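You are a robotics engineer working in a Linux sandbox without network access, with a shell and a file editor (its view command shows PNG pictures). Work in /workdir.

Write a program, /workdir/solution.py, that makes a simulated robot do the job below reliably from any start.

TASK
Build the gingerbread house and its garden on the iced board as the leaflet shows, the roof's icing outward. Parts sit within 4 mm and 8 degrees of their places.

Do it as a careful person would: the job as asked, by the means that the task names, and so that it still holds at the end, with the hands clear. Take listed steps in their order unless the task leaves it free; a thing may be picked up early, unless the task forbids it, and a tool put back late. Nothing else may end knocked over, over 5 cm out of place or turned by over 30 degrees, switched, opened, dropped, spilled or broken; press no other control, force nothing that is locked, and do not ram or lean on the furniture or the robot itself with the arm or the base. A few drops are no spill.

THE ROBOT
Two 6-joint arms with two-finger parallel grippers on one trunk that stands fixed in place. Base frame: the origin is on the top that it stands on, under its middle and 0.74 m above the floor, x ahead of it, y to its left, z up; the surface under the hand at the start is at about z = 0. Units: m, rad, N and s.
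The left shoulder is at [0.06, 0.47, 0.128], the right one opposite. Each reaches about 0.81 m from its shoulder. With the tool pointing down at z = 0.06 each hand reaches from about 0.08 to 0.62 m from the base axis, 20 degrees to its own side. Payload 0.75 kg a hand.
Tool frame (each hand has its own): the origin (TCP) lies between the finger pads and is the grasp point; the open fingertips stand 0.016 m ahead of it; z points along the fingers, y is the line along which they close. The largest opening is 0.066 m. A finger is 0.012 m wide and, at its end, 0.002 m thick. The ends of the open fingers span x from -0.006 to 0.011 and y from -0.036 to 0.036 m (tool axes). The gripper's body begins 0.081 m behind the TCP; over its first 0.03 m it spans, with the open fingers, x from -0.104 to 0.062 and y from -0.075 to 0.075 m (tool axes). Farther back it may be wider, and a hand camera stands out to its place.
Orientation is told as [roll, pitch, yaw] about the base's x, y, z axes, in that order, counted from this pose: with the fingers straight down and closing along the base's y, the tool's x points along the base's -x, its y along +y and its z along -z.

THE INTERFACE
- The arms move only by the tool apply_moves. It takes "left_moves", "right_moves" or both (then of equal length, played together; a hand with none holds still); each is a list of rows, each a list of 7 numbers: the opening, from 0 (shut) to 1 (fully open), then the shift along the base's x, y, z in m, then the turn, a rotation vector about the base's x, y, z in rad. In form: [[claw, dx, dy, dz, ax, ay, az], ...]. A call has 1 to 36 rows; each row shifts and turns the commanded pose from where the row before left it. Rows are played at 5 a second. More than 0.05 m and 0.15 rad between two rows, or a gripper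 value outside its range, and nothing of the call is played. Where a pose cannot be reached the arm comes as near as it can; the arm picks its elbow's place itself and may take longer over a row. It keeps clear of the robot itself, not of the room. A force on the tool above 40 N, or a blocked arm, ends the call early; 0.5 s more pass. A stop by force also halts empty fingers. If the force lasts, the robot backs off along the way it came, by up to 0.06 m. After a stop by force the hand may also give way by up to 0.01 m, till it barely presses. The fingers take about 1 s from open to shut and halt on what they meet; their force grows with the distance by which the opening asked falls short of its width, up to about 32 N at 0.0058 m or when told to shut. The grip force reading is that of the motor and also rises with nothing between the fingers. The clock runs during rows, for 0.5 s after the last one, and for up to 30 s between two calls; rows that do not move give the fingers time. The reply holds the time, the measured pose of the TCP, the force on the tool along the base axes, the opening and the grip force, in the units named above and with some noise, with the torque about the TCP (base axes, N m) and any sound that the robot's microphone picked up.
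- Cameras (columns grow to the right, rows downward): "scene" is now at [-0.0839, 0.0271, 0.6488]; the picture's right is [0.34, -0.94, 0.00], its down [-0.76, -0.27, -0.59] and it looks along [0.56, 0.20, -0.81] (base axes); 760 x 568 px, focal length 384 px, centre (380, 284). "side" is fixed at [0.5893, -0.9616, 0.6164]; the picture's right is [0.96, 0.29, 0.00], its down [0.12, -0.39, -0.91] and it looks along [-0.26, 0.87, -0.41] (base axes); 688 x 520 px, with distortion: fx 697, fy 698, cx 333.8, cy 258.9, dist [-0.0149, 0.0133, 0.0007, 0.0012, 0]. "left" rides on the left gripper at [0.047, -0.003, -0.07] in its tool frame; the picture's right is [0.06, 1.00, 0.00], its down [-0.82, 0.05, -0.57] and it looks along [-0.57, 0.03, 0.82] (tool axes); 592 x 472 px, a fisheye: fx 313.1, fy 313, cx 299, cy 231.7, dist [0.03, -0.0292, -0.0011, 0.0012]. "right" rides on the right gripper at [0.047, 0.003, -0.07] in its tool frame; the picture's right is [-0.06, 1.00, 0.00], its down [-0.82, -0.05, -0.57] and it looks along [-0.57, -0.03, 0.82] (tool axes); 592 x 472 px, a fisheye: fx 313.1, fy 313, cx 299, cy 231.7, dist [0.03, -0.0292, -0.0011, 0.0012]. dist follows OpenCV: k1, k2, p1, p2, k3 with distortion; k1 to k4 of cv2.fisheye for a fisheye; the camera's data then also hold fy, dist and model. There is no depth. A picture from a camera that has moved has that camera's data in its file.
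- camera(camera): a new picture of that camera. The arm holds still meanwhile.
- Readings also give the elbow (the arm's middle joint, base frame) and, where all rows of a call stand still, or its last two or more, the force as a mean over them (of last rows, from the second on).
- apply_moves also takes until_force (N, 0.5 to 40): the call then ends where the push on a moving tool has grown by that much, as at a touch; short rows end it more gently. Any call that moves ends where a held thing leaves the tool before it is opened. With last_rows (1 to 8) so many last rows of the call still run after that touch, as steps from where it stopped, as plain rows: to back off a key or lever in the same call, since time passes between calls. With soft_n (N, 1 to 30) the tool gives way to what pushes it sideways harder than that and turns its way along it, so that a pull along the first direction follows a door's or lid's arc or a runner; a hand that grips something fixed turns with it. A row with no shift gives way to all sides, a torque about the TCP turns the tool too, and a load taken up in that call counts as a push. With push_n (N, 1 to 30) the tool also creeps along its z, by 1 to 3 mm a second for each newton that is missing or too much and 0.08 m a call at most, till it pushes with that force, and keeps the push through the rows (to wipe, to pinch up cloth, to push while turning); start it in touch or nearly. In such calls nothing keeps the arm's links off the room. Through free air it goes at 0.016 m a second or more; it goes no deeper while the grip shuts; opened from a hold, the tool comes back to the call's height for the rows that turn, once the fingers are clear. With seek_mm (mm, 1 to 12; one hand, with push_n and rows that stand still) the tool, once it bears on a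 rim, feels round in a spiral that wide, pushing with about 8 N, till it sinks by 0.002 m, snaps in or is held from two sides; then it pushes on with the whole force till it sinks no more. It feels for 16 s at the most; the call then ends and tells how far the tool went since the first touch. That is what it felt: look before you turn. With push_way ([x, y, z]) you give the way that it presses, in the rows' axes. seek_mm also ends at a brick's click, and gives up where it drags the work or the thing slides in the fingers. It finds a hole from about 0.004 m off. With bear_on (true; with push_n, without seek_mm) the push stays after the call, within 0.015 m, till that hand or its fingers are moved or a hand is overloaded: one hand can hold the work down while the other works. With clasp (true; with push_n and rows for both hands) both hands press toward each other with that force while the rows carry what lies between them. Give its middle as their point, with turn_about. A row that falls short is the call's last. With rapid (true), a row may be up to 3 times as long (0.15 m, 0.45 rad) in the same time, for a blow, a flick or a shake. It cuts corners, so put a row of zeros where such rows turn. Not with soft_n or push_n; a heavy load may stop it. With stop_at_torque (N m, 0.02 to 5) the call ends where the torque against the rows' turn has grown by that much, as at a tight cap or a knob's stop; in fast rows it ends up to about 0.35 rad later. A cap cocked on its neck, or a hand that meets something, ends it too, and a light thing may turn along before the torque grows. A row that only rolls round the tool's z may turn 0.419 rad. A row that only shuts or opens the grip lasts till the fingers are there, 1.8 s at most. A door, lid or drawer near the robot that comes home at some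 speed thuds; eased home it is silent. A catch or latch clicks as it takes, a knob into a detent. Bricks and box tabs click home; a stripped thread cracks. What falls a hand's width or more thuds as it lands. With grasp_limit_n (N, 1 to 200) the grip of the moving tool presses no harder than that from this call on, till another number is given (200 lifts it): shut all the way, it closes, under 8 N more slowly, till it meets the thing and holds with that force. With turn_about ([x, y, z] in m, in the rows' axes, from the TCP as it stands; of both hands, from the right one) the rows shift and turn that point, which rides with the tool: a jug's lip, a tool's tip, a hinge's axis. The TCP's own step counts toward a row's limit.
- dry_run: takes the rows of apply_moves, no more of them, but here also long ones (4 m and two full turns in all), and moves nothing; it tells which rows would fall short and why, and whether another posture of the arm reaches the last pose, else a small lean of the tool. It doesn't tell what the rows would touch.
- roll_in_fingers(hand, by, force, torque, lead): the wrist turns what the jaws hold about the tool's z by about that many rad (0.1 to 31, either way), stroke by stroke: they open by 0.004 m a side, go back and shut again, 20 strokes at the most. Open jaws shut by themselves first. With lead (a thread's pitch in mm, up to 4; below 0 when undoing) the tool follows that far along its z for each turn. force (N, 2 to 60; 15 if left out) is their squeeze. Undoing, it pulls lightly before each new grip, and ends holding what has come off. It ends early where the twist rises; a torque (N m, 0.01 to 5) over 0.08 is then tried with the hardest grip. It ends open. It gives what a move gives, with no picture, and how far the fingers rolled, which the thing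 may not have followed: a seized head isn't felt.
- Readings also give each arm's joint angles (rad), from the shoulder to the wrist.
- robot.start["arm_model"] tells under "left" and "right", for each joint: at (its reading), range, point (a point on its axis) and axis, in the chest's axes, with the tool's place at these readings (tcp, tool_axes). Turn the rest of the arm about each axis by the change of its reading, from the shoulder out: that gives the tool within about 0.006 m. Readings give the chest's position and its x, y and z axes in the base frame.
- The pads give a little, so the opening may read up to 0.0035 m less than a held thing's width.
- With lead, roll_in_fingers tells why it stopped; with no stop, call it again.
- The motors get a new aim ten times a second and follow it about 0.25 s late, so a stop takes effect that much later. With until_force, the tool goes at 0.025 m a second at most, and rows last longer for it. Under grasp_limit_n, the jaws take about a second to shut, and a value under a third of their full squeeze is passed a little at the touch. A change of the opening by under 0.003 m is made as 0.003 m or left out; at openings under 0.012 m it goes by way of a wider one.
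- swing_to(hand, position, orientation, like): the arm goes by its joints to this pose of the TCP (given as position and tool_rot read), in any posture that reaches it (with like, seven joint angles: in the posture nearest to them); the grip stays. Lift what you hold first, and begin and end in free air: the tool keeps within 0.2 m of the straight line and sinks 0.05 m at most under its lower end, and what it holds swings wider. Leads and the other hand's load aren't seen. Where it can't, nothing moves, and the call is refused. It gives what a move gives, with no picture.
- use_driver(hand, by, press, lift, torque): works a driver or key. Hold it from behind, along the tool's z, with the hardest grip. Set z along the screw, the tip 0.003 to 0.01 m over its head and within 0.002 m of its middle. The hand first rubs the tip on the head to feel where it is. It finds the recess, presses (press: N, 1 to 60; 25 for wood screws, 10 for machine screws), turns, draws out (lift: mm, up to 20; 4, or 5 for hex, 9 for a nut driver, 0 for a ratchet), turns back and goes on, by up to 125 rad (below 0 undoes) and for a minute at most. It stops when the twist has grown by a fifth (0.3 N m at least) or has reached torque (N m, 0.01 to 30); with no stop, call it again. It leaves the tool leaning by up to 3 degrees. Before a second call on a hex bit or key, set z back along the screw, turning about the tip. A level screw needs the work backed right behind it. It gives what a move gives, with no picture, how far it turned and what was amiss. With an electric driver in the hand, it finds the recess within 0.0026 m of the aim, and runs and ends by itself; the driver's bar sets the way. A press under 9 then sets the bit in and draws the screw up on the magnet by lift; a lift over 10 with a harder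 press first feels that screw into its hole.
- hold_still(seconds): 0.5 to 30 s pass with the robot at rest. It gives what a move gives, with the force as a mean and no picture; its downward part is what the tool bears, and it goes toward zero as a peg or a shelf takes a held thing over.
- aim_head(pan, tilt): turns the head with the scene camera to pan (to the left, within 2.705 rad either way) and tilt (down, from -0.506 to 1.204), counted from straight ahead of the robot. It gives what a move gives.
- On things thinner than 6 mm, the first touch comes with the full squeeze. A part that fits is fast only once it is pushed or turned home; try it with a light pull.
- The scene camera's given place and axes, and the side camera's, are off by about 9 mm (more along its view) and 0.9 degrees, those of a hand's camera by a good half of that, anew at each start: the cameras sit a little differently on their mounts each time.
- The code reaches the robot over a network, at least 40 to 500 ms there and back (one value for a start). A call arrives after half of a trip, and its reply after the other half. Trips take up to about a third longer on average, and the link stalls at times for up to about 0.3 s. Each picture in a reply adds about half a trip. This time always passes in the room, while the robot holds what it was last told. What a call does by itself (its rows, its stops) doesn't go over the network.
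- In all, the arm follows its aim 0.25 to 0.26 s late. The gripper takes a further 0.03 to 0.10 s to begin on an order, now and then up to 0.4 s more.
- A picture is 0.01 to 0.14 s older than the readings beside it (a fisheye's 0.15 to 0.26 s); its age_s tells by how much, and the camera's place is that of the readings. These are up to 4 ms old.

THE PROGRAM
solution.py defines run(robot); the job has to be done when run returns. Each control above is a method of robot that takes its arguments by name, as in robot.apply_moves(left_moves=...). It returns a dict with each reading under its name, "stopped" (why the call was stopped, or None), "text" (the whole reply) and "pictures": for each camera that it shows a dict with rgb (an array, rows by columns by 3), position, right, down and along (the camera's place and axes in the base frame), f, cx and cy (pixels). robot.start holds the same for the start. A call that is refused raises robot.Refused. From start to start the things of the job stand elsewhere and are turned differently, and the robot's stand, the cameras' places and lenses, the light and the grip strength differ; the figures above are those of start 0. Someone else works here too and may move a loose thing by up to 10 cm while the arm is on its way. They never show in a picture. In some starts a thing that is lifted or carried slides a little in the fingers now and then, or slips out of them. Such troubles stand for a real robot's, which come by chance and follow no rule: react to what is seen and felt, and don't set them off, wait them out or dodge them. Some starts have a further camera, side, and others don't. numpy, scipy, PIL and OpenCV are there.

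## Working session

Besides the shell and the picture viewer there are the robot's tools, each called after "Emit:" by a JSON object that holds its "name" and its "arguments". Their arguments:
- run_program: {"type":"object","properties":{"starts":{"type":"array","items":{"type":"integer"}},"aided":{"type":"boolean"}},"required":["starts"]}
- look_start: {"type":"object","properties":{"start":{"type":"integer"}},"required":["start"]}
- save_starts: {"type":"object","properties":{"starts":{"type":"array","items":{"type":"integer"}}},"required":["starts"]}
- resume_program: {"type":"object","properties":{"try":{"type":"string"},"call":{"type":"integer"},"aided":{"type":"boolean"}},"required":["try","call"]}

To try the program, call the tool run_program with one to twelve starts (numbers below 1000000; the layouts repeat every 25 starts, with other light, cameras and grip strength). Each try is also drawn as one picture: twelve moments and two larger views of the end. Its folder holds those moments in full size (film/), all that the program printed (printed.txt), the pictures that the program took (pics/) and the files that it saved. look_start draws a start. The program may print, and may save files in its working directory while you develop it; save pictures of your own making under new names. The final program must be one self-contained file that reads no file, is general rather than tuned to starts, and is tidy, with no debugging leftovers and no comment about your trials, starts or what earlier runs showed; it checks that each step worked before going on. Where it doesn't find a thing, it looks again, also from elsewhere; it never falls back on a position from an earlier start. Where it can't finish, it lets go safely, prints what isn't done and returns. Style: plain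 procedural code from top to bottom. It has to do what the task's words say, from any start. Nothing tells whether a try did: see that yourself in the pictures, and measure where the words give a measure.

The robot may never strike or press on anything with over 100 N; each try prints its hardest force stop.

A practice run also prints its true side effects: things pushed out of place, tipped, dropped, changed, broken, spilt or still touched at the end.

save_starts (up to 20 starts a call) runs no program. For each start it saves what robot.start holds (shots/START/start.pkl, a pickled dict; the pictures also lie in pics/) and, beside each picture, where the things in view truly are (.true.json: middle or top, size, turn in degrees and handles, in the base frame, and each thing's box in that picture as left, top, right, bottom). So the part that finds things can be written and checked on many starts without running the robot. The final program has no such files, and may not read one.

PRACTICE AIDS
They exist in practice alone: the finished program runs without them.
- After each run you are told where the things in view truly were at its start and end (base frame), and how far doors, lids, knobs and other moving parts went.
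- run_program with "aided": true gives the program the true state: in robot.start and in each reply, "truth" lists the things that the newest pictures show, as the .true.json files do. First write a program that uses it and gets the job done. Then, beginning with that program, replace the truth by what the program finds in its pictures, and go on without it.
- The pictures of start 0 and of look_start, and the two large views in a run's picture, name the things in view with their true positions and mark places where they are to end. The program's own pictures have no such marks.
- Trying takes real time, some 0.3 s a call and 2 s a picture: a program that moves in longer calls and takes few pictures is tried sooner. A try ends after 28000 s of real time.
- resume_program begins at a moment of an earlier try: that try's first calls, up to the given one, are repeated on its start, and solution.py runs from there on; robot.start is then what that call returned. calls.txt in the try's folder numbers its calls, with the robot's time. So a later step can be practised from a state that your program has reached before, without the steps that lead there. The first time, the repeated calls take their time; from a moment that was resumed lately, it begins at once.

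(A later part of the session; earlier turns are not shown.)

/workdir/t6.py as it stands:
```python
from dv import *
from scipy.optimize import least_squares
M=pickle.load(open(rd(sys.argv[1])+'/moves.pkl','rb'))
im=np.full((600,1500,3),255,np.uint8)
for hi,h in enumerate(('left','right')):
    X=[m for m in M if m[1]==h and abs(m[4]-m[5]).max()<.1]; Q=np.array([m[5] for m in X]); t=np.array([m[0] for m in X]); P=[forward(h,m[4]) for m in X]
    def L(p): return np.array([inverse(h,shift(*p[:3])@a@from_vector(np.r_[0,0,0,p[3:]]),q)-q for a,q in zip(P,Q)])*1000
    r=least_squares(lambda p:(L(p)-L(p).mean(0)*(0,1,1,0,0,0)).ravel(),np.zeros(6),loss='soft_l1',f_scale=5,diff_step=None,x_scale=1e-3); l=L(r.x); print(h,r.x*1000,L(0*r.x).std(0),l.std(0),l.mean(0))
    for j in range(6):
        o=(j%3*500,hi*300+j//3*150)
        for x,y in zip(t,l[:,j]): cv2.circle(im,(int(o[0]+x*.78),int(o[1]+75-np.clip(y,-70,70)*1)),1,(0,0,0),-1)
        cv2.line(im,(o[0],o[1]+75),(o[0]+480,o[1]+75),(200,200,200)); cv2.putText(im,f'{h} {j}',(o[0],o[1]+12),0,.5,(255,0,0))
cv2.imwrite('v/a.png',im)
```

```bash
cd /workdir; cat src/e_motion.py src/f_look.py
```

```text
# ---------------------------------------------------------------- keeping clear

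MARGIN = 0.02                                       # room to keep on a way through free air
WIDEST = 0.066
BACK_WALL = 0.68
STAND = np.vstack([tube((0, 0, 0), (0, 0, 0.75), 0.055)]
                  + [tube((*place[:2], 0), (*place[:2], top), radius) for place in SHOULDER.values()
                     for top, radius in ((0.025, 0.11), (0.17, 0.07))])
OTHER_JOBS = box_surface((150, 600), (-600, -290), (0, 90), 15)


def reach(arm, tool, near=None, spare=0.0):
    """The joint angles that bring a hand to a pose, with so much to spare before their limits, or None."""
    q = inverse(arm.name, tool @ inv(arm.local), near)
    return q if q is not None and np.minimum(q - arm.offsets - JOINT_LOW, JOINT_HIGH - q + arm.offsets).min() > spare else None


def arm_surface(arm, q, gap):
    elbow, wrist, tool = links(arm.name, q)
    return np.vstack([apply(tool, hand_surface(round(gap / MM))[0]), tube(SHOULDER[arm.name], elbow[:3, 3], 0.06),
                      tube(apply(elbow, (0, 0, -0.04)), apply(elbow, (0, 0, FOREARM + 0.03)), 0.042)])


def scenery(but=(), more=()):
    """A search tree over the surfaces of everything that a hand must keep clear of."""
    surfaces = [apply(where(thing), thing.shape.surface) for thing in solids(but)]
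    return cKDTree(np.vstack([STAND, OTHER_JOBS, *surfaces, *more]), leafsize=32, balanced_tree=False)


def scenery_for(arm, coming=()):
    """The same with the other arm as it stands, and in the postures that it will come to."""
    return scenery([load_of(arm)], [arm_surface(arm.other, q, arm.other.gap) for q in (arm.other.q, *coming)])


def gap_to_link(points, a, b):
    run = (b - a)[:, None]
    along = np.clip(((points - a[:, None]) * run).sum(-1) / (run * run).sum(-1), 0, 1)
    return norm(points - a[:, None] - along[..., None] * run, axis=-1)


def room_at(points, tree, farthest):
    """How far points are from the scenery, the table and the room's walls."""
    return np.min([tree.query(points, distance_upper_bound=farthest)[0], points[..., 2] - world.floor,
                   world.side_wall - points[..., 1], BACK_WALL - points[..., 0]], 0)


def room(arm, path, gap, tree, load=None):
    """For each posture, how far the arm stays from all else; load is (shape, pose in the hand)."""
    local, needs = hand_surface(round(gap / MM))
    if load:
        held = apply(load[1], load[0].surface[::1 + len(load[0].surface) // 300])
        local, needs = np.vstack([local, held]), np.r_[needs, np.zeros(len(held))]
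    elbows, wrists, tools = np.array([links(arm.name, q) for q in path]).transpose(1, 0, 2, 3)
    points = local @ tools[:, :3, :3].transpose(0, 2, 1) + tools[:, None, :3, 3]
    elbows, wrists = elbows[:, :3, 3], wrists[:, :3, 3]
    far = points[:, norm(local + WRIST_TO_TCP * UP, axis=1) > 0.1][:, ::3]
    own = np.minimum(gap_to_link(far, elbows, wrists) - 0.02, gap_to_link(far, elbows, 0 * elbows + SHOULDER[arm.name]) - 0.06)
    forearm = wrists[:, None] + np.linspace(0, 1, 12)[:, None] * (elbows - wrists)[:, None]
    waist, shoulder, elbow = np.array(path)[:, :3].T
    heel = SHOULDER[arm.name][1] + 0.3 * np.sin(shoulder) * np.sin(waist)
    ahead = UPPER_ARM * np.sin(shoulder + UPPER_BEND) + FOREARM * np.sin(shoulder + elbow)
    return np.min([own.min(1), (room_at(points, tree, 0.04) - needs).min(1), room_at(forearm, tree, 0.08).min(1) - 0.045,
                   world.side_wall - heel - 0.03, ahead - 0.08], 0).clip(max=0.03)


def held(arm):
    part = load_of(arm)
    return part and (part.shape, part.local)


def between(arm, a, b, step):
    """Postures from a to b, with no part of the hand going farther than step from one to the next."""
    lever = max(0.25, norm(forward(arm.name, a)[:3, 3] - SHOULDER[arm.name]))
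    length = norm((b - a) * (lever, lever, 0.4, 0.2, 0.25, 0.15))
    return list(np.linspace(a, b, 2 + int(length / step))[1:])


def route(arm, goal, gap):
    """The corners of a way through free air to a posture, or None."""
    tree, load, ends = scenery_for(arm), held(arm), np.array([arm.q, goal])
    tight = room(arm, ends, gap, tree, load) - 0.002

    def is_free(a, b):
        path = np.array(between(arm, a, b, 0.015))
        needed = np.minimum((tight + 0.03 * norm(path[:, None] - ends, axis=2)).min(1), MARGIN)
        return all((room(arm, path[k::4], gap, tree, load) >= needed[k::4]).all() for k in range(min(4, len(path))))

    if is_free(*ends):
        return [goal]
    branches = [[[arm.q]], [[goal]]]
    for k in range(240):
        side = k % 2
        branch = branches[side][0 if k < 6 else RANDOM.integers(len(branches[side]))]
        if k < 6:
            corner = reach(arm, shift(z=0.05 * (1 + k // 2)) @ forward(arm.name, branch[-1]), branch[-1])
        else:
            toward = RANDOM.uniform(0, 0.6, 6) * (ends[1 - side] - branch[-1]) * RANDOM.integers(2)
            corner = branch[-1] + toward + RANDOM.normal((0, -0.25, 0, 0, 0.1, 0), 0.2) * RANDOM.uniform(0.2, 1.2)
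            corner = np.clip(corner, JOINT_LOW + arm.offsets, JOINT_HIGH + arm.offsets)
        if corner is None or not is_free(branch[-1], corner):
            continue
        branches[side].append(branch + [corner])
        for facing in branches[1 - side][:-4:-1]:
            if is_free(corner, facing[-1]):
                way = branch + [corner] + facing[::-1]
                return (way[::-1] if side else way)[1:]
    return None


# ---------------------------------------------------------------- moving the arms
# Friction keeps each joint short of its command by a play, on whichever side it came from, and its weight adds
# a sag.  Commands are led by both, and both are learnt from the readings after each free move.

PLAY = np.array([2, 10, 5, 2.5, 2.5, 2.5]) / 1000
SAG = np.array([0, -12, -7, 0, 0, 0]) / 1000


def take_readings(reply):
    for arm in world.arms:
        note_joints(arm, joint_reading(reply, arm.name))
        arm.gap = reply[arm.name + "_finger_gap"]


def aim_at_reading(arm):
    arm.aim, arm.sent = arm.reading, forward(arm.name, arm.reading)


def command(arm, aims, openings):
    """Play joint commands and gaps as rows."""
    rows = []
    for arm.aim, arm.opening in zip(aims, openings):
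        tool = forward(arm.name, arm.aim)
        step = np.r_[tool[:3, 3] - arm.sent[:3, 3], to_vector(tool @ inv(arm.sent))[3:]]
        count = 1 + int(max(norm(step[:3]) / 0.049, norm(step[3:]) / 0.149))
        step = np.round(step / count, 4)
        rows += [[float(np.clip(arm.opening / WIDEST, 0, 1)), *map(float, step)]] * count
        arm.sent[:3, 3] += count * step[:3]
        arm.sent[:3, :3] = from_vector(count * step)[:3, :3] @ arm.sent[:3, :3]
    for first in range(0, len(rows), 36):
        reply = world.robot.apply_moves(**{arm.name + "_moves": rows[first:first + 36]})
        take_readings(reply)
        if reply["stopped"] or "out of reach" in reply["text"]:
            aim_at_reading(arm)
            raise Trouble(f"the {arm.name} arm was stopped: {reply['stopped'] or 'out of reach'}")


def follow(arm, path, openings=None, rest=1, touching=False):
    """Move along postures, one to a row."""
    openings = list(np.broadcast_to(arm.opening if openings is None else openings, len(path)))
    lead, last, aims = arm.aim - arm.reading, arm.q, []
    start, sides = arm.reading, np.zeros(6)
    for q in path:
        moves = abs(q - last) > 0.0006
        sides, last = np.where(moves, np.sign(q - last), sides), np.where(moves, q, last)
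        lead = np.where(sides == 0, lead, arm.sag + sides * arm.play)
        if not aims:
            aims.append(arm.reading + lead)
        aims.append(last - arm.offsets + lead)
    command(arm, aims + aims[-1:] * rest, openings[:1] + openings + openings[-1:] * rest)
    miss = np.where(sides == 0, 0, arm.aim - arm.reading - lead)
    if abs(miss).max() > 0.15:
        aim_at_reading(arm)
        raise Trouble(f"the {arm.name} arm didn't follow")
    if not touching:
        turned = (sides * arm.sides < 0) & (norm(arm.reading - start) < 0.15)
        arm.play = np.clip(arm.play + turned * sides * miss / 4, 0.3 * PLAY, 1.6 * PLAY)
        arm.sag = arm.sag + miss * np.where(turned, 0.75, 1)
    arm.sides = np.where(sides == 0, arm.sides, sides)


def lines(arm, tools, step, start=None):
    """Postures along straight lines through tool poses, or None where they leave the arm's reach."""
    path = [arm.q if start is None else start]
    for tool in tools:
        begin = forward(arm.name, path[-1]) @ arm.local
        move = to_vector(inv(begin) @ tool)
        for share in np.linspace(0, 1, 2 + int(max(norm(move[:3]), 0.25 * norm(move[3:])) / step))[1:]:
            path.append(reach(arm, begin @ from_vector(share * move), path[-1], -0.06))
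            if path[-1] is None:
                return None
    return path[1:]


def glide(arm, *tools, step=0.01, **options):
    """Move the hand in straight lines through tool poses."""
    path = lines(arm, tools, step)
    if path is None:
        raise Trouble(f"the {arm.name} hand can't get there in a straight line")
    follow(arm, path, **options)


def settle(arm, tool, within, tries=3):
    """Move the hand straight to a pose, and again till it rests near enough to it."""
    for _ in range(tries):
        distance, angle = apart(where(arm), tool)
        if max(distance, 0.08 * angle) < within:
            break
        glide(arm, tool)


def set_gap(arm, gap, rows=3):
    command(arm, [arm.aim] * rows, [gap] * rows)


def travel(arm, goal, gap=None):
    """Go to a posture through free air, with the other arm out of the way."""
    gap = arm.opening if gap is None else gap
    if goal is None:
        raise Trouble(f"the {arm.name} hand can't reach that far")
    widest = max(gap, arm.gap)
    other = cKDTree(arm_surface(arm.other, arm.other.q, arm.other.gap))
    crowded = other.query(arm_surface(arm, goal, widest))[0].min() < 0.04
    corners = None if crowded and not load_of(arm.other) else route(arm, goal, widest)
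    if corners is None and goal is not arm.home and norm(arm.other.q - arm.other.home) > 0.1:
        travel(arm.other, arm.other.home)
        corners = route(arm, goal, widest)
    if corners is None:
        raise Trouble(f"there is no free way for the {arm.name} arm")
    path = []
    for a, b in zip([arm.q] + corners, corners):
        path += between(arm, a, b, 0.03 if load_of(arm) else 0.04)
        path.append(b)
    if len(path) > 5 and room(arm, [goal], gap, scenery_for(arm), held(arm))[0] < 0.028:
        follow(arm, path[:-3], gap)
        path = path[-3:]
    follow(arm, path, gap)


# ---------------------------------------------------------------- looking around

def viewpoints(arm, point, distances, steepest=0.25, coming=()):
    """Postures with room around them from which the camera looks at a point, between its fingers."""
    tree, found = scenery_for(arm, coming), []
    for _ in range(2500):
        way = unit(RANDOM.standard_normal(3))
        way[2] = -abs(way[2])
        if way[2] > -steepest:
            continue
        eye = from_axes(RANDOM.standard_normal(3), way, point - way * RANDOM.uniform(*distances))
        q = reach(arm, eye @ turn("x", -18 * DEG) @ inv(arm.camera.local))
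        if q is not None and abs(q[3]) < 1.4 and room(arm, [q], WIDEST, tree)[0] > 0.028:
            found.append(q)
            if len(found) == 40:
                break
    return found


def view_worth(arm, q, things):
    """How much a picture from a posture would tell about the first of these things, and about the second."""
    view, tool = Record(**vars(arm.lens)), forward(arm.name, q)
    view.pose = tool @ arm.camera.local
    mask_hands(view, tool, WIDEST)
    worth = 0
    for thing, weight in zip(things, (1, 0.4)):
        (edges, own), pose = figure(thing), where(thing)
        slope = contour(view, edges, pose, in_the_way(thing) + [(a, pose @ b, c, d) for a, b, c, d in own]).slope
        worth += weight * np.linalg.slogdet(np.eye(6) + slope.T @ slope @ thing.leeway * 600 / (60 + len(slope)))[1]
    return worth


def look(arm, *things):
    """Take a picture and learn from it; tells for each of the things whether it shows."""
    view = photograph(arm)
    return [sight(view, thing) for thing in things]


def watch(arm, things, coming=(), tries=3):
    """Bring a free hand's camera to where it sees things well, and look, till each has shown."""
    middle = apply(where(things[0]), things[0].shape.surface.mean(0))
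    options = viewpoints(arm, middle, (0.15, 0.3), 0.1, coming) + viewpoints(arm, middle, (0.3, 0.45), 0.1, coming)[:15]
    if room(arm, [arm.q], WIDEST, scenery_for(arm, coming))[0] > 0.025:
        options.append(arm.q)
    options.sort(key=lambda q: view_worth(arm, q, things) - 0.5 * norm(q - arm.q) + (q is arm.q), reverse=True)
    seen = np.zeros(len(things), bool)
    while options and tries and not seen.all():
        best, tries = options[0], tries - 1
        if best is not arm.q or arm.opening < WIDEST:
            travel(arm, best, WIDEST)
        seen |= look(arm, *things[::-1])[::-1]
        options = [q for q in options if norm((q - best)[:5]) > 0.5]
    return seen


def look_down(point):
    """A picture of a spot on the table from high above, by the nearer free hand that can take one."""
    for arm in sorted(world.arms, key=lambda arm: norm(SHOULDER[arm.name][:2] - point[:2])):
        options = [] if load_of(arm) else viewpoints(arm, np.r_[point[:2], 0], (0.33, 0.42), 0.85)
        if options:
            travel(arm, min(options, key=lambda q: norm(q - arm.q) + 4 * (forward(arm.name, q) @ arm.camera.local)[2, 2]), WIDEST)
            return photograph(arm)
    return None


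def spots_around(point):
    return [np.add(point[:2], step) for step in ((0, 0), (0, 0), (0, 0.12), (0, -0.12), (0.1, 0), (-0.1, 0))]


def find_fixture(thing, near):
    """Find the board, the rack or the tray, looking from one place after another."""
    for spot in spots_around(near):
        view = look_down(spot)
        if view:
            sight_fingers(view)
            if discover(view, thing, spot, 0.15, np.arange(120) * 3 * DEG, 120):
                return view
    raise Trouble(f"the {thing.name} can't be found")


def sight_fixtures(view):
    for thing in (world.board, world.rack, world.tray):
        if is_found(thing):
            sight(view, thing)


def calibrate(views):
    """Learn the errors of the joints and the cameras' mounts from pictures taken in very different postures."""
    for arm, things in zip(world.arms, ((world.board, world.rack), (world.tray, world.board))):
        taken = [arm.q]
        for k in range(6):
            options = viewpoints(arm, where(things[k % 2])[:3, 3], (0.28, 0.42), 0.55)
            if options:
                taken.append(max(options, key=lambda q: min(norm((q - done) * (2, 2, 2, 1, 1, 0.4)) for done in taken)))
                travel(arm, taken[-1], (WIDEST, 0.04, WIDEST)[k % 3])
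                views.append(photograph(arm))
                sight_fingers(views[-1])
                sight_fixtures(views[-1])
        travel(arm, arm.home, WIDEST)
    world.covariance = world.first_covariance.copy()
    for view in views:
        recall(view)
        sight_fingers(view)
        sight_fixtures(view)


def recall(view):
    """Bring the arms' model to where they stood for a view."""
    for arm, reading in zip(world.arms, view.readings):
        note_joints(arm, reading)
    view.pose = where(view.arm.camera)
    mask_hands(view, where(view.arm), view.gap)


def spot_lollipop(view, part):
    """Search a view for a lollipop that lies about."""
    camera = view.arm.camera
    shaky = influence(camera) @ world.covariance @ influence(camera).T
    for pose in lying_lollipops(view, part.shape.cue):
        result = fit(view, part.shape.edges, pose, 2 * LYING + carried(inv(pose), shaky))
        if is_good(result, 20, 0.6):
            put(part, None, result.pose, 4 * LYING, LYING)
            absorb(view, part, result)
            return True
    return False


def find_lollipop(part, near):
    """Find a lollipop, looking from one place after another."""
    part.local = None
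    everywhere = sorted(product((0.17, 0.42), (-0.2, 0.0, 0.2, 0.4)), key=lambda spot: norm(near[:2] - spot))
    for spot in [near] + 2 * everywhere:
        view = look_down(np.array(spot))
        if view and spot_lollipop(view, part):
            return
    raise Trouble(f"the {part.name} can't be found")


def survey():
    """Find everything, with the hands kept high until the arms' errors are known."""
    for arm in world.arms[::-1]:
        travel(arm, arm.home, WIDEST)
    views = [find_fixture(thing, near) for thing, near in
             ((world.board, (0.27, 0.18)), (world.rack, (0.33, 0.46)), (world.tray, (0.3, -0.12)))]
    calibrate(views)
    for part, view in product(world.parts[-2:], views[::-1]):
        recall(view)
        sight(view, part) if is_found(part) else spot_lollipop(view, part)
    for near in ((0.56, 0.15), (0.6, -0.3)):
        leaflet_pose = search(views, LEAFLET.edges, np.array(near), 0.15, np.arange(-108, -70, 3) * DEG)[0]
        add_thing("leaflet", LEAFLET, None, leaflet_pose, NUDGE)
    set_gap(world.arms[0], WIDEST, 1)
    world.side_wall = max(world.side_wall, apply(where(world.rack), RACK.surface)[:, 1].max())
    for part in world.parts[-2:]:
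        if not is_found(part):
            find_lollipop(part, where(world.tray)[:3, 3])
    world.floor = 0.0
```

```bash
cd /workdir; cat src/g_plan.py src/h_skills.py src/z_main.py
```

```text
# ---------------------------------------------------------------- choosing grips
# A grip is the pose of the tool in a part's frame, with the gap to come with and a cost.  A hold is a grip by an
# arm on the part at some pose.  Where no hold serves both to take a part and to set it, it is handed over.

PINCH = shift(PINCH_X, 0, 0.007)
FLIPS = (np.eye(4), turn("z", np.pi))
APPROACH = 0.035


def make_grips(pinch, width, cost):
    return [Record(pose=pinch @ flip @ inv(PINCH), gap=width + 0.012, width=width, cost=cost) for flip in FLIPS]


@cache
def grips_of(shape):
    grips = []
    if shape is STICK:
        for angle, station in product(range(-45, 46, 15), (0.06, 0.035, 0.085)):
            grips += make_grips(shift(z=station) @ turn("y", (90 + angle) * DEG) @ shift(z=-0.0035), 0.012,
                                abs(angle) / 60 + 20 * abs(station - 0.06))[:1]
    elif shape.round:
        for angle in range(60, 121, 15):
            grips += make_grips(shift(z=0.031) @ turn("y", angle * DEG) @ shift(z=-0.0035), 0.004, 0.0)
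        for angle in range(60, 181, 15):
            grips += make_grips(shift(z=0.057) @ turn("y", angle * DEG), 0.022, 0.3)
    else:
        outline, middle = np.float32(shape.outline), shape.surface.mean(0) * (1, 0, 1)
        pad = box((-6.5, 0, 6.5), [0], (-11, -5, 0, 4, 9))
        for angle, lane in product(range(-120, 121, 15), np.linspace(-0.3, 0.3, 7) * np.ptp(outline, axis=0).max()):
            for depth in np.arange(-0.09, 0.02, 0.002):
                pinch = shift(*middle) @ turn("y", (180 + angle) * DEG) @ shift(lane, 0, depth)
                if sum(cv2.pointPolygonTest(outline, spot[::2], False) < 0 for spot in apply(pinch, pad)) < 3:
                    if apply(inv(pinch), shape.surface)[:, 2].min() > -0.04:
                        grips += make_grips(pinch, 0.006, abs(angle) / 120 + 25 * abs(pinch[0, 3]))
                    break
    return grips


@cache
def likenesses(shape):
    """The turns that leave a part looking the same."""
    if not shape.round:
        return FLIPS[:1] if shape is ROOF else FLIPS
    rolls = [turn("z", k * 15 * DEG) for k in range(24)]
    return rolls + [shift(z=0.12) @ turn("x", np.pi) @ roll for roll in rolls if shape is STICK]


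def strain(arm, q):
    """A cost for a posture that is near its limits or has the forearm twisted."""
    spare = np.minimum(q - JOINT_LOW, JOINT_HIGH - q)
    return np.clip(0.4 - spare, 0, None).sum() * 2 + 0.3 * abs(q[3])


def try_hold(arm, part, grip, pose, rise, tree, spare, also=()):
    """The hold on a part at a pose, if the hand can come there open and can lift the part from there."""
    tool = pose @ grip.pose
    path = [reach(arm, tool, None, spare)] if tool[2, 2] < 0.2 else [None]
    for other in (tool @ shift(z=-APPROACH), shift(z=rise / 2) @ tool, shift(z=rise) @ tool, *also):
        if path[-1] is None:
            return None
        path.append(reach(arm, other, path[0], spare))
    clear = -1 if path[-1] is None else room(arm, path[:4], grip.gap, tree).min()
    if clear < 0.0015:
        return None
    return Record(arm=arm, grip=grip, pose=pose, q=path[0],
                  cost=grip.cost + strain(arm, path[0]) + 0.004 / clear + 0.5 * (1 + tool[2, 2]))


def best_holds(part, poses, rise, spare, choices=None):
    """For each arm and grip, the best hold on the part at one of these poses; the best come first."""
    tree, holds = scenery([part]), []
    for arm, grip in choices or product(world.arms, grips_of(part.shape)):
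        options = [try_hold(arm, part, grip, pose @ like, rise, tree, spare)
                   for pose, like in product(poses, likenesses(part.shape))]
        holds += sorted(filter(None, options), key=lambda hold: hold.cost)[:1]
    return sorted(holds, key=lambda hold: hold.cost)


def release_poses(part):
    """Where a part may be let go: a roof panel stands steeper in its hooks, and the stick hangs over the ridge."""
    goal = where(world.board) @ part.goal
    if part.shape is ROOF:
        return [goal @ steeper(angle * DEG) for angle in (14, 20, 26)]
    return [shift(z=0.003 * (part.shape is STICK)) @ goal]


def steeper(angle):
    """The move of a roof panel that is raised by an angle while its foot stays in the hooks."""
    return shift(0, 0.003, 0.006 * np.sin(angle)) @ turn("x", angle) @ shift(y=-0.003)


def meeting(part, giver, first, second, tree):
    """The postures in which the other hand can take a part with the second grip, or None."""
    taker = giver.other
    hand = cKDTree(hand_surface(round(first.gap / MM))[0])
    options = []
    for like in likenesses(part.shape):
        theirs = inv(first.pose) @ like @ second.pose
        if theirs[2, 2] < 0.5 and theirs[2, 2] > -0.99:
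            points, needs = hand_surface(round(second.gap / MM))
            if (hand.query(apply(theirs, points), distance_upper_bound=0.03)[0] - 2 * needs).min() > 0.005:
                options.append((like, theirs))
    found = []
    for k in range(60 * bool(options)):
        like, theirs = options[k % len(options)]
        inner = from_axes(UP - theirs[:3, 2], UP + theirs[:3, 2], theirs[:3, 3] / 2)
        tip = RANDOM.uniform(-0.3, 1.4)
        outer = from_axes((0, -SHOULDER[giver.name][1], 0), (np.sin(tip), 0, -np.cos(tip)),
                          RANDOM.normal((0.3, 0.02, 0.24), 0.035))
        tool = outer @ from_vector(np.r_[0, 0, 0, RANDOM.normal(0, 0.3, 3)]) @ inv(inner)
        postures = [reach(arm, pose @ shift(z=-back), None, 0.15)
                    for arm, pose in ((giver, tool), (taker, tool @ theirs)) for back in (0, APPROACH)]
        if all(q is not None for q in postures) and min(room(giver, postures[:2], first.gap, tree).min(),
                                                        room(taker, postures[2:], second.gap, tree).min()) > MARGIN:
            found.append(Record(q=postures[0], like=like, grip=second,
                                cost=strain(giver, postures[0]) + strain(taker, postures[2])))
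            if len(found) == 6:
                break
    return min(found, key=lambda each: each.cost, default=None)


def plan(part, starts, spare):
    """Of some holds, the one to begin with, and either the hold at the goal or the handover that comes next."""
    poses, rise, tree = release_poses(part), part.entry + 0.02, scenery([part])
    ends = best_holds(part, poses, rise, spare, [(start.arm, start.grip) for start in starts]) if starts else []
    pairs = [(a, b) for a, b in product(starts, ends) if a.arm is b.arm and a.grip is b.grip]
    if pairs:
        return *min(pairs, key=lambda pair: pair[0].cost + pair[1].cost), None
    pairs = sorted(product(starts, best_holds(part, poses, rise, 0.12)), key=lambda pair: pair[0].cost + pair[1].cost)
    for start, end in [(a, b) for a, b in pairs if a.arm is not b.arm][:1500]:
        handover = meeting(part, start.arm, start.grip, end.grip, tree)
        if handover:
            return start, None, handover
    middles = sorted(grips_of(part.shape), key=lambda grip: grip.cost)
    for (start, end), middle in product([(a, b) for a, b in pairs if a.arm is b.arm][:12], middles):
        handover = meeting(part, start.arm, start.grip, middle, tree)
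        if handover and meeting(part, start.arm.other, middle, end.grip, tree):
            return start, None, handover
    raise Trouble(f"no way was found to bring the {part.name} to its place")


# ---------------------------------------------------------------- taking and setting parts

PLACED = spread((0.8, 0.8, 0.8), (2, 1, 1))         # how a part may settle when it is let go


def is_home(part):
    if part.on is not world.board or part.lost:
        return False
    middle = shift(z=part.shape.height / 2)
    for like in likenesses(part.shape):
        off = to_vector(inv(part.goal @ middle) @ part.local @ like @ middle)
        if norm(off[:3]) < 0.003 and norm(off[3:5] if part.shape.round else off[3:]) < 6 * DEG:
            return True
    return False


def find_again(part):
    """Look for a part that wasn't where it should be."""
    if part.on in (world.board, world.rack, world.tray):
        free = min((arm for arm in world.arms if not load_of(arm)), key=lambda arm: norm(SHOULDER[arm.name] - where(part)[:3, 3]))
        seen, support_seen = watch(free, [part, part.on])
        if not support_seen:
            find_fixture(part.on, where(part.on)[:3, 3])
            seen, _ = watch(free, [part, part.on])
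        part.lost = not seen
    if part.lost and part.shape in LOLLIPOPS.values():
        find_lollipop(part, where(part)[:3, 3])
        part.lost = False
    if part.lost:
        raise Trouble("it can't be found")


def check_grip(arm, part):
    if not is_gripped(arm, part.grip):
        put(part, None, where(part), ANYWHERE)
        part.lost = True
        raise Trouble("it slipped out of the fingers")


def grip_on(part):
    """The grip as it has turned out."""
    return Record(**{**vars(part.grip), "pose": inv(part.local)})


def is_gripped(arm, grip):
    return max(grip.width - 0.004, 0.0006) < arm.gap < grip.width + 0.001


def close_on(arm, part, grip):
    """Shut the fingers on a part, which centres it and lays it flat against the pads."""
    ball = grip.width > 0.02
    off = to_vector(inv(where(arm) @ PINCH) @ where(part) @ grip.pose @ PINCH) * (1, 0, 1, ball, 1, ball)
    set_gap(arm, 0, 2)
    if not is_gripped(arm, grip):
        set_gap(arm, grip.gap)
        glide(arm, where(arm) @ shift(z=-APPROACH))
        part.lost = part.on not in world.arms
        raise Trouble("the fingers missed it")
    part.grip = grip
    local = PINCH @ from_vector(off) @ inv(grip.pose @ PINCH)
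    sliding = spread((2.5, 0.15, 2.5), 3 if ball else (0.4, 3, 0.4))
    put(part, arm, local, carried(inv(local) @ PINCH, sliding))


def come_to(arm, part, grip):
    """Bring the open fingers around a part, looking on the way."""
    things = [part.on] * (part.on is not None and part.on not in world.arms) + [part]
    travel(arm, reach(arm, where(part) @ grip.pose @ shift(z=-APPROACH)), grip.gap)
    if not any(look(arm, *things)) and part.on not in world.arms:
        part.lost = True
        raise Trouble("it isn't where it was")
    settle(arm, where(part) @ grip.pose @ shift(z=-0.027), 0.002)
    settle(arm, where(part) @ grip.pose, 0.0012, 2)
    look(arm, *things)


def take(part, hold):
    """Grip a part and lift it straight up."""
    arm, support = hold.arm, part.on
    part.local = part.local @ inv(where(part)) @ hold.pose
    come_to(arm, part, hold.grip)
    close_on(arm, part, hold.grip)
    if support:
        loosen(support, NUDGE / 16)
    tool = where(arm)
    paths = [lines(arm, [shift(z=rise) @ tool], 0.004) for rise in (0.1, 0.08, 0.06, 0.045, 0.03, 0.015)]
    path = next(filter(None, paths))
    follow(arm, path[:3] + path[::-4][::-1])
    check_grip(arm, part)


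def hand_over(part, handover):
    giver, taker = part.on, part.on.other
    travel(giver, handover.q)
    check_grip(giver, part)
    loosen(part, part.leeway)
    if not watch(taker, [part]).all():
        raise Trouble("it can't be seen in the hand")
    part.local = part.local @ handover.like
    come_to(taker, part, handover.grip)
    gap = part.grip.gap
    close_on(taker, part, handover.grip)
    set_gap(giver, gap)
    glide(giver, where(giver) @ shift(z=-APPROACH))
    travel(giver, giver.home)
    check_grip(taker, part)


def tool_for(part, pose):
    """The tool pose that holds a part at a pose on the board."""
    return where(world.board) @ pose @ inv(part.local)


def sunk(part, goal):
    """How far a held part is above its goal."""
    return (inv(where(world.board)) @ where(part))[2, 3] - goal[2, 3]


def line_up(arm, part, pose):
    """Hold a part at a pose just over its place, as the cameras of both hands see it."""
    settle(arm, tool_for(part, shift(z=0.006) @ pose), 0.001, 2)
    look(arm, world.board, part)
    settle(arm, tool_for(part, pose), 0.001, 1)
    look(arm.other, world.board, part)
    settle(arm, tool_for(part, pose), 0.0006)


def insert(arm, part, goal, aside):
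    """Lower a part into its slot, corner first, or into its hole or the notches of the parts below."""
    if part.entry > 0.01 or part.shape.round:
        start = shift(z=part.entry + 0.003) @ goal @ shift(*aside)
        stages = [[shift(z=part.entry - 0.005) @ goal @ shift(*aside)]]
        stages += [[shift(z=height) @ goal] for height in np.linspace(part.entry, 0, 2 + int(part.entry / 0.04))[1:]]
    else:
        foot = part.shape.outline[part.shape.outline[:, 1] == 0, 0].max()

        def cocked(inward, across, height, raised):
            return goal @ shift(foot - inward, across, height) @ turn("y", raised / (2 * foot)) @ shift(-foot)

        start = cocked(0.002, aside[1], 0.011, 0.004)
        stages = [[cocked(0.002, aside[1], 0.0045, 0.004)], [cocked(-0.0005, 0, 0.004, 0.004)],
                  [cocked(-0.0005, 0, 0.002, 0.001), goal]]
    line_up(arm, part, start)
    for poses in stages:
        glide(arm, *(tool_for(part, pose) for pose in poses), step=0.003 if part.entry < 0.01 else 0.005, touching=True)
    loosen(part, part.leeway / 4)
    loosen(world.board, NUDGE / 16)
    look(arm.other, world.board, part)
    if 0.0007 < sunk(part, goal) < 0.004:
        glide(arm, shift(z=-0.0005) @ tool_for(part, goal), touching=True)
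    return sunk(part, goal) < 0.0025


def lay_roof(arm, part, goal):
    """Stand a roof panel in its hooks, then let it sink on the inner finger, which is drawn out from under it."""
    line_up(arm, part, shift(z=0.005) @ goal)
    glide(arm, tool_for(part, goal), step=0.002, touching=True)
    standing, tool = where(world.board) @ goal, where(arm)
    outward = -standing[:3, 1]
    opened = shift(*(0.003 * outward)) @ tool
    tip = apply(opened @ PINCH, (0, 0, 0.008)) - 0.0065 * outward
    edge = apply(where(world.board) @ part.goal @ steeper(5 * DEG), (apply(inv(standing), tip)[0], 0.003, 0.084))
    drawn = shift(*(edge - tip)) @ opened
    glide(arm, opened, opened, opened, openings=0.013, touching=True)
    glide(arm, drawn, drawn @ shift(z=-0.005), step=0.002, touching=True)


def shows_icing(view, part):
    """Whether the face of a roof panel that shows in a view is iced, and whether it should be."""
    side = np.sign(apply(inv(where(part)), view.pose[:3, 3])[1])
    spots = pixels(view, apply(where(part), box(np.arange(-52, 53), [3 * side], np.arange(10, 75))))
    colours = np.log(sample(view.rgb, spots[in_frame(view, spots) & (sample(view.hidden, spots, 0) == 0)]) + 12)
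    return np.mean(colours[:, 2] > np.quantile(colours[:, 2], 0.25) + 0.5), side < 0


def set_down(part, hold):
    """Carry a part over its place, line it up by both cameras, set it there, let go and look at it."""
    arm, board = hold.arm, world.board
    goal = inv(where(board)) @ hold.pose
    over = shift(z=part.entry + 0.02) @ goal
    travel(arm, reach(arm, tool_for(part, over), hold.q))
    check_grip(arm, part)
    loosen(part, part.leeway)
    coming = [hold.q, reach(arm, hold.pose @ hold.grip.pose @ shift(z=-APPROACH), hold.q)]
    seen, board_seen = watch(arm.other, [part, board], coming)
    if not board_seen:
        find_fixture(board, where(board)[:3, 3])
    if not (seen and board_seen):
        raise Trouble("it can't be seen over its place")
    if part.shape is ROOF:
        print("icing", shows_icing(arm.other.view, part))
        lay_roof(arm, part, goal)
    elif part.shape is STICK:
        line_up(arm, part, shift(z=0.003) @ goal)
        settle(arm, tool_for(part, goal), 0.0007, 2)
    else:
        for aside in np.array([(0, 0), (0, 0), (0.6, 1), (-0.6, -1), (-1, 0.6), (1, -0.6)]) * MM:
            if insert(arm, part, goal, aside):
                break
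            glide(arm, shift(z=part.entry + 0.015 - sunk(part, goal)) @ where(arm), step=0.005)
            check_grip(arm, part)
            watch(arm.other, [part, board], coming)
        else:
            raise Trouble("it doesn't go in")
    if part.shape is not ROOF:
        set_gap(arm, part.grip.gap)
    put(part, board, part.goal if part.shape in (ROOF, STICK) else goal, PLACED)
    glide(arm, where(arm) @ shift(z=-APPROACH), step=0.007)
    part.lost = not any([look(each, board, part)[1] for each in (arm, arm.other)])


# ---------------------------------------------------------------- the job

def add_arm(hand):
    start = world.robot.start
    lens, reading = make_view(start["pictures"][hand]), joint_reading(start, hand)
    world.robot.swing_to(hand=hand, position=start[hand + "_position"], orientation=start[hand + "_tool_rot"],
                         like=start[hand + "_joint angles"])
    mount = inv(tool_reading(start, hand)) @ lens.pose
    joints = add_thing(hand + " joints", covariance=np.diag((np.array([1, 1, 1.5, 2.5, 2.5, 3]) * DEG) ** 2))
    home = inverse(hand, shift(0.3, 0.3 * np.sign(SHOULDER[hand][1]), 0.27) @ DOWN)
    arm = add_thing(hand, None, joints, np.eye(4), FLEX, reading=reading, offsets=np.zeros(6),
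                    sag=SAG, play=PLAY, sides=np.zeros(6), gap=start[hand + "_finger_gap"], opening=WIDEST, mount=mount, lens=lens, home=home)
    arm.camera, lens.arm = add_thing(hand + " camera", None, arm, mount, spread((3, 3, 6), 0.4)), arm
    aim_at_reading(arm)
    pose_arm(arm)
    return arm


def add_part(name, shape, on, local, goal, entry=0.008):
    """A part with its place in the rack or the tray, its goal on the board, and how deep it goes in there."""
    world.parts.append(add_thing(name, shape, on, local, IN_SLOT, goal=goal, entry=entry, lost=False))


def set_up(robot):
    vars(world).clear()
    vars(world).update(robot=robot, things=[], parts=[], covariance=np.zeros((0, 0)), floor=0.17, side_wall=0.595)
    left, right = world.arms = [add_arm(hand) for hand in HANDS]
    left.other, right.other = right, left
    world.board, world.rack, world.tray = add_thing("board", BOARD), add_thing("rack", RACK), add_thing("tray", TRAY)
    rack, tray, across = world.rack, world.tray, turn("z", np.pi / 2)
    stand = [shift(0, -0.1 + 0.04 * k, 0.008) for k in range(6)]
    for k, side in enumerate((-1, 1)):
        add_part("side wall", WALL, rack, stand[k], shift(0.043 * side, 0.032, 0.008) @ across)
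    add_part("door gable", DOOR_GABLE, rack, stand[4], shift(0, -0.011, 0.016), 0.072)
    add_part("window gable", WINDOW_GABLE, rack, stand[5], shift(0, 0.075, 0.016), 0.072)
    for k, side in enumerate((-1, 1)):
        add_part("roof panel", ROOF, rack, stand[2 + k], shift(0, 0.032, 0.016) @ turn("z", side * np.pi / 2)
                 @ shift(0, -0.061, 0.0668) @ turn("x", -np.pi / 4) @ shift(y=-0.003))
    add_part("candy stick", STICK, tray, shift(-0.06, -0.095, 0.03) @ turn("y", np.pi / 2),
             shift(0, 0.092, 0.15) @ turn("x", np.pi / 2))
    for side in (-1, 1):
        add_part("lower tree half", LOWER_TREE, tray, shift(0.042 * side, 0, 0.0125), shift(0.107 * side, 0.02, 0.008))
    for side in (-1, 1):
        add_part("pointed tree half", POINTED_TREE, tray, shift(0.042 * side, 0.045, 0.0125),
                 shift(0.107 * side, 0.02, 0.016) @ across, 0.05)
    add_part("gingerbread man", MAN, tray, shift(-0.044, -0.045, 0.0125), shift(-0.058, -0.075, 0.008))
    add_part("fence", FENCE, tray, shift(0.036, -0.045, 0.0125), shift(0.058, -0.075, 0.008))
    for colour, side in (("yellow", 1), ("red", -1)):
        add_part(colour + " lollipop", LOLLIPOPS[colour], None, None, shift(0.122 * side, -0.072, 0.008))
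    world.first_covariance = world.covariance.copy()


def next_step(part):
    if part.lost:
        find_again(part)
    elif part.on in world.arms:
        _, end, handover = plan(part, [Record(arm=part.on, grip=grip_on(part), cost=0)], 0.02)
        set_down(part, end) if end else hand_over(part, handover)
    else:
        take(part, plan(part, best_holds(part, [where(part)], 0.035, 0.1), 0.1)[0])


def bring(part):
    """Take a part from wherever it is to its place, a step at a time."""
    troubles = 0
    for _ in range(20):
        if is_home(part) or troubles == 4:
            break
        try:
            next_step(part)
        except Trouble as trouble:
            print(f"{part.name}: {trouble}")
            troubles += 1
    if not is_home(part):
        raise Trouble(f"the {part.name} isn't in its place")


def build():
    for part in world.parts:
        bring(part)
    for arm in world.arms:
        travel(arm, arm.home, WIDEST)


def run(robot):
    set_up(robot)
    survey()
    build()
```

```bash
cd /workdir; cat tail.py build.py lg sv.py ed.py; ls runs | tail -20
```

```text
# ================================================================ DEV TAIL
import pickle, time, sys, os, traceback, io
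np.set_printoptions(precision=1, suppress=True, linewidth=200)
DEV = Record(calls=0, pic=0, truth=None, log=None, t0=time.time(), moves=[])
def mm(p): return np.round(to_vector(p) * np.r_[[1000] * 3, [1 / DEG] * 3], 2)
def say(*a):
    if DEV.log is None: DEV.log = open('log.txt', 'w')
    print(f'[{DEV.calls}]', *a, file=DEV.log, flush=True)
SHAPES = {k: v for k, v in list(globals().items()) if isinstance(v, Record) and hasattr(v, 'edges')}
SHAPES.update(LOLLIPOPS)
class _P(pickle.Pickler):
    def persistent_id(s, o):
        if isinstance(o, Record):
            for k, v in SHAPES.items():
                if v is o: return k
        if isinstance(o, _Robot): return 'robot'
        if isinstance(o, np.ndarray) and o.ndim >= 2 and o.shape[:2] == (472, 592): return 'img%d' % o.ndim
    def reducer_override(s, o):
        if o is Record: return eval, ('Record',)
        return NotImplemented
class _U(pickle.Unpickler):
    def persistent_load(s, k): return None if k == 'robot' else np.zeros((472, 592, 3), np.float32) if k == 'img3' else np.zeros((472, 592), np.uint8) if k == 'img2' else SHAPES[k]
    def find_class(s, m, n):
        return (lambda _: Record) if n == 'eval' else super().find_class(m, n)
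def dump(path, extra=None):
    os.makedirs(os.path.dirname(path), exist_ok=True)
    with open(path, 'wb') as f: _P(f, 4).dump((vars(world), extra))
def restore(path):
    d, extra = _U(open(path, 'rb')).load(); vars(world).clear(); vars(world).update(d); return extra
class _Robot:
    def __init__(s, r): s.r = r; s.start = r.start; s.Refused = r.Refused
    def __getattr__(s, n):
        f = getattr(s.r, n)
        def g(**k):
            DEV.calls += 1
            r = f(**k)
            if n == 'apply_moves':
                DEV.reply = r
                h = 'left' if 'left_moves' in k else 'right'
                DEV.moves.append((DEV.calls, h, len(k[h + '_moves']), r['time'], world.arms[h == 'right'].aim.copy(), joint_reading(r, h), r[h + '_ft_force'], r[h + '_finger_gap']))
                extra = [l for l in r['text'].split('\n') if any(w in l.lower() for w in ('sound', 'hear', 'short', 'could not', 'thud', 'crack'))]
                if r['stopped'] or extra: say('REPLY', r['stopped'], extra)
            if r.get('truth'): DEV.truth = r['truth']
            return r
        return g
def wrap(name):
    def deco(f):
        if name not in globals(): return
        g = globals()[name]
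        globals()[name] = lambda *a, **k: f(g, *a, **k)
    return deco
@wrap('photograph')
def _(g, arm):
    v = g(arm); v.call = DEV.calls; dump(f'st/{DEV.calls}.pkl', v); cv2.imwrite(f'st/{DEV.calls}.png', np.uint8(v.rgb[..., ::-1]), [cv2.IMWRITE_PNG_COMPRESSION, 1]); return v
@wrap('sight')
def _(g, view, thing, *a, **k):
    DEV.fits = []; before = inv(view.pose) @ where(thing); DEV.sur = -1
    ok = g(view, thing, *a, **k)
    say(f'  sight {view.call}{view.arm.name[0]} {thing.name}', 'ok' if ok else 'NO', ' '.join(f'{r.count}/{r.share:.2f}s{getattr(r, "sur", -1):.0f}' for r in DEV.fits), *((mm(inv(before) @ inv(view.pose) @ where(thing)),) if ok else ()))
    return ok
@wrap('surprise')
def _(g, *a):
    DEV.sur = a[2].sur = g(*a); return DEV.sur
@wrap('fit')
def _(g, *a, **k):
    r = g(*a, **k); getattr(DEV, 'fits', []).append(r); return r
@wrap('sight_fingers')
def _(g, view):
    DEV.fits = []; g(view); say(f'  fingers {view.call}{view.arm.name[0]}', ' '.join(f'{r.count}/{r.share:.2f}' for r in DEV.fits), mm(inv(view.arm.mount) @ view.arm.camera.local))
@wrap('discover')
def _(g, view, thing, *a):
    DEV.fits = []; ok = g(view, thing, *a); say(f'  discover {view.call}{view.arm.name[0]} {thing.name}', ok, ' '.join(f'{r.count}/{r.share:.2f}' for r in DEV.fits), mm(where(thing)) if ok else ''); return ok
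@wrap('travel')
def _(g, arm, goal, *a):
    t = time.process_time(); g(arm, goal, *a); say(f'travel {arm.name}', mm(where(arm))[:3], 'err', mm(inv(forward(arm.name, goal)) @ arm.on.local), f'cpu {time.process_time() - t:.1f}')
@wrap('survey')
def _(g):
    r = g()
    for a in world.arms: say(a.name, 'offsets', a.offsets / DEG, 'sd', np.sqrt(np.diag(world.covariance)[a.on.rows]) / DEG)
    for t in solids(world.parts): say(t.name, mm(where(t)))
    ck('surveyed')
    return r
def ck(tag):
    dump(f'ck/{DEV.calls}.pkl'); say('=== CK', DEV.calls, tag, 't', round(time.time() - DEV.t0))
@wrap('take')
def _(g, part, hold):
    ck(f'take {part.name} {hold.arm.name} grip {mm(hold.grip.pose @ PINCH)} cost {hold.cost:.1f}'); g(part, hold)
@wrap('set_down')
def _(g, part, hold):
    ck(f'set_down {part.name} {hold.arm.name} q {hold.q}'); g(part, hold); say('RESULT', part.name, min((mm(inv(part.goal) @ part.local @ l) for l in likenesses(part.shape)), key=norm))
@wrap('hand_over')
def _(g, part, h):
    ck(f'hand_over {part.name} grip {mm(h.grip.pose @ PINCH)}'); g(part, h)
@wrap('glide')
def _(g, arm, *tools, **k):
    g(arm, *tools, **k); p = load_of(arm); f = p.local if p else np.eye(4)
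    say(f'   glide {arm.name[0]}{"*" * k.get("touching", 0)} err', mm(inv(tools[-1] @ f) @ where(arm) @ f), 'F', DEV.reply[arm.name + '_ft_force'])
@wrap('close_on')
def _(g, arm, *a):
    try: g(arm, *a)
    finally: say('   closed', arm.gap, DEV.reply[arm.name + '_grip_force'])
@wrap('insert')
def _(g, arm, part, goal, aside):
    r = g(arm, part, goal, aside); say('INSERT', part.name, r, mm(inv(where(world.board) @ goal) @ where(part))); return r
@wrap('spot_lollipop')
def _(g, view, part):
    DEV.fits = []; r = g(view, part)
    if DEV.fits: say('  spot', view.call, part.name, r, ' '.join(f'{r.count}/{r.share:.2f}' for r in DEV.fits), mm(where(part) @ shift(z=.034))[:3] if r else '')
    return r
_print = print
def print(*a, **k):
    if not k: say('PRINT', *a)
    _print(*a, **k)
_run = run
def run(robot):
    try:
        if RESUME:
            restore(RESUME); world.robot = _Robot(robot); DEV.calls = int(os.path.basename(RESUME)[:-4]); world.robot.start['time'] and take_readings(world.robot.start); (globals().get('experiment') or build)()
        else:
            _run(_Robot(robot))
            if 'experiment' in globals(): experiment()
    except Exception:
        print(traceback.format_exc()[-200:]); say(traceback.format_exc())
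    pickle.dump(DEV.moves, open('moves.pkl', 'wb'))
    print('calls', DEV.calls, 'real', round(time.time() - DEV.t0), 'cpu', round(time.process_time()), 'sim', DEV.reply['time'])
import glob,sys
# build.py [final] [resume=path] [exp=file]
s=''.join(open(f).read() for f in sorted(glob.glob('/workdir/src/*.py')))
opt=dict((a.split('=')+[''])[:2] for a in sys.argv[1:])
if 'final' not in opt:
    s+='\nRESUME = %r\n'%opt.get('resume')+open('/workdir/tail.py').read()+(open(opt['exp']).read() if 'exp' in opt else '')
open('/workdir/solution.py','w').write(s); compile(s,'solution.py','exec'); print(s.count('\n'),'lines')
#!/bin/bash
# lg run from to
d=$(ls -d /workdir/runs/$1* | head -1)
awk -v a=$2 -v b=$3 '{n=substr($1,2,length($1)-2)+0} n>=a && n<=b' $d/log.txt | sed -E 's/ +/ /g; s/\[ /[/g; s/\. / /g; s/\.\]/]/g; s/-0 /0 /g' | cut -c1-${4:-150}
# sv.py run k cols call[:thing[,thing]][@size] ...   overlays of fits, cropped around the first thing
from dv import *
n=sys.argv[1]; cols=int(sys.argv[2]); ims=[]
for a in sys.argv[3:]:
    a,_,size=a.partition('@'); c,_,names=a.partition(':'); v=load(n,int(c)); fs=[]
    things=[(load_of(world.arms[0]) or load_of(world.arms[1])) if x=='h' else world.board if x=='b' else world.tray if x=='t' else world.rack if x=='r' else world.parts[int(x)] for x in names.split(',') if x]
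    for t in things:
        DEV.fits=[]; sight(v,t); fs.append(max(DEV.fits,key=lambda e:e.count*e.share))
    if size:
        m=pixels(v,apply(where(things[0]),things[0].shape.surface)); m=(m.min(0)+m.max(0))/2; r=int(size)/2; m=np.clip(m,r,(592-r,472-r))
        crop=(m[0]-r,m[1]-r,m[0]+r,m[1]+r); ims.append(draw(v,fs,400/int(size),crop))
    else: ims.append(draw(v,fs,1))
tile(ims,cols)
def sub(f,*pairs):
    p='/workdir/'+(f if '.' in f else 'src/'+[x for x in __import__('os').listdir('/workdir/src') if x.startswith(f+'_')][0]); s=open(p).read()
    for a,b in zip(pairs[::2],pairs[1::2]):
        if isinstance(a,tuple):
            i=s.index(a[0]); j=s.index(a[1],i+1) if a[1] else len(s); s=s[:i]+b+s[j:]
        else:
            assert s.count(a)==1,(f,s.count(a),a); s=s.replace(a,b)
    open(p,'w').write(s)
003_start4
004_start0
005_start0
006_start1
006_start2
007_start2
008_start1
009_start0
010_start0
010_start15
011_start15
012_start15
013_start15
014_start15
015_start0
015_start12
015_start17
015_start4
```

```bash
cd /workdir; for s in 0 4 12 17; do echo "== $s"; grep -E "CK|RESULT|PRINT|REPLY" runs/015_start$s/log.txt | sed -E 's/ +/ /g; s/\[ /[/g; s/\. / /g; s/\.\]/]/g; s/-0 /0 /g' | cut -c1-130 | grep -E "RESULT|PRINT|REPLY"; done; python3 t6.py 015_start0 | tail -30
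```

```text
== 0
[70] RESULT side wall [-0.6 0.6 0 -0.3 0.2 0 ]
[164] RESULT side wall [0 1 0.2 0.3 0 -0.1]
[194] RESULT door gable [0.2 -0.3 -0.5 0.3 0 0.3]
[224] RESULT window gable [-0.1 -1.6 0 -0.7 0 -0.3]
[238] PRINT icing (np.float64(0.2895688875489901), np.True_)
[249] RESULT roof panel [0.1 1.1 0.1 -0.1 0 -0.2]
[262] PRINT icing (np.float64(0.0), np.False_)
[276] RESULT roof panel [-2.8 1.5 -1 0.4 -0.1 -0.1]
[276] PRINT roof panel: no way was found to bring the roof panel to its place
[276] PRINT roof panel: no way was found to bring the roof panel to its place
[276] PRINT roof panel: no way was found to bring the roof panel to its place
[276] PRINT roof panel: no way was found to bring the roof panel to its place
[276] PRINT 1685, in build
[276] PRINT calls 276 real 630 cpu 73 sim 594.3
== 4
[73] RESULT side wall [0.8 -0.5 -0.5 0.1 0 0.1]
[103] RESULT side wall [-0.8 -0.1 -0.2 0.1 0.1 0.3]
[147] RESULT door gable [0.7 0.3 -0.4 0.1 -0.1 0 ]
[176] RESULT window gable [0.9 0.4 -0.8 0.2 0.1 -0.1]
[189] PRINT icing (np.float64(0.0), np.False_)
[203] RESULT roof panel [1.6 1.1 0.3 0.1 0.3 -0.1]
[216] PRINT icing (np.float64(0.3153046062407132), np.True_)
[230] RESULT roof panel [-1.1 -0.2 -1.1 0.1 0 0 ]
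[249] PRINT candy stick: it can't be seen over its place
[260] PRINT candy stick: it can't be seen over its place
[268] PRINT candy stick: it can't be seen over its place
[275] PRINT candy stick: it can't be seen over its place
[275] PRINT 685, in build
[275] PRINT calls 275 real 647 cpu 74 sim 614.9
== 12
[69] RESULT side wall [-0.7 -0.7 0.1 0.1 -0.1 0.1]
[100] RESULT side wall [-0.9 -0.6 0.1 -0.6 0.1 -0.2]
[126] RESULT door gable [0.4 -1 -0.7 0 -0.3 0.1]
[158] RESULT window gable [-0.5 0.3 -0.7 -0.2 -0.5 0.3]
[172] PRINT icing (np.float64(0.34549763033175357), np.True_)
[184] RESULT roof panel [1.2 1.1 -0.6 -0.1 0.1 -0.1]
[198] PRINT icing (np.float64(0.35702041452392086), np.True_)
[212] RESULT roof panel [0.2 0.8 0.4 -0.1 0.2 -0.1]
[238] RESULT candy stick [-2.5 -0.8 -0.9 2.3 0.4 0.1]
[255] PRINT candy stick: it can't be seen over its place
[264] PRINT candy stick: it can't be seen over its place
[272] PRINT candy stick: it can't be seen over its place
[279] PRINT candy stick: it can't be seen over its place
[279] PRINT 685, in build
[279] PRINT calls 279 real 622 cpu 76 sim 597.7
== 17
[71] RESULT side wall [-0.2 1 -0.7 0.5 0.2 -0.9]
[126] RESULT side wall [0.7 -0.1 0.5 0.2 -0.2 0.3]
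[155] RESULT door gable [-1.5 -1 -0.2 0 -0.3 0.1]
[184] RESULT window gable [-1 0.3 -0.6 0 -0.6 -0.4]
[197] PRINT icing (np.float64(0.0), np.False_)
[211] RESULT roof panel [-1.4 0.7 -0.3 0.1 0.7 -0.5]
[226] PRINT icing (np.float64(0.2675452038001839), np.True_)
[239] RESULT roof panel [-0.1 0.8 -0.5 0.3 0.3 -0.4]
[261] PRINT candy stick: it can't be seen over its place
[271] PRINT candy stick: it can't be seen over its place
[288] RESULT candy stick [-2 -0.6 1.1 0.1 -0.1 -0.1]
[311] REPLY stopped in row 3 (left hand): the force on the tool passed its limit at 40 N (the readings are from after the stop); t
[311] PRINT lower tree half: the left arm was stopped: stopped in row 3 (left hand): the force on the tool passed its limit at 40 
[331] RESULT lower tree half [-1 0.1 0.5 0.1 0.6 0.6]
[362] RESULT lower tree half [0.3 1.3 0 -0.1 -0.2 -0.4]
[388] PRINT pointed tree half: it slipped out of the fingers
[388] PRINT pointed tree half: it can't be found
[388] PRINT pointed tree half: it can't be found
[388] PRINT pointed tree half: it can't be found
[388] PRINT n build
[388] PRINT calls 388 real 859 cpu 87 sim 808.8
[0] PRINT left [-0.1 -0.2  0.5  1.3  0.5 -0.2] [6.2 9.1 7.3 3.9 5.  5.4] [6.1 9.  7.3 3.6 4.8 5.4] [-0.4 -9.2 -5.9 -0.3  0.2  0. ]
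left [-0.1 -0.2  0.5  1.3  0.5 -0.2] [6.2 9.1 7.3 3.9 5.  5.4] [6.1 9.  7.3 3.6 4.8 5.4] [-0.4 -9.2 -5.9 -0.3  0.2  0. ]
[0] PRINT right [-0.5 -0.2 -0.2 -1.3  2.  -0.6] [ 4.1  9.6 10.6  5.6  4.8  6.4] [4.7 9.4 8.7 5.7 3.8 5.6] [ -0.1 -14.6  -8.3   2.7   0.1  -0.6]
right [-0.5 -0.2 -0.2 -1.3  2.  -0.6] [ 4.1  9.6 10.6  5.6  4.8  6.4] [4.7 9.4 8.7 5.7 3.8 5.6] [ -0.1 -14.6  -8.3   2.7   0.1  -0.6]
```

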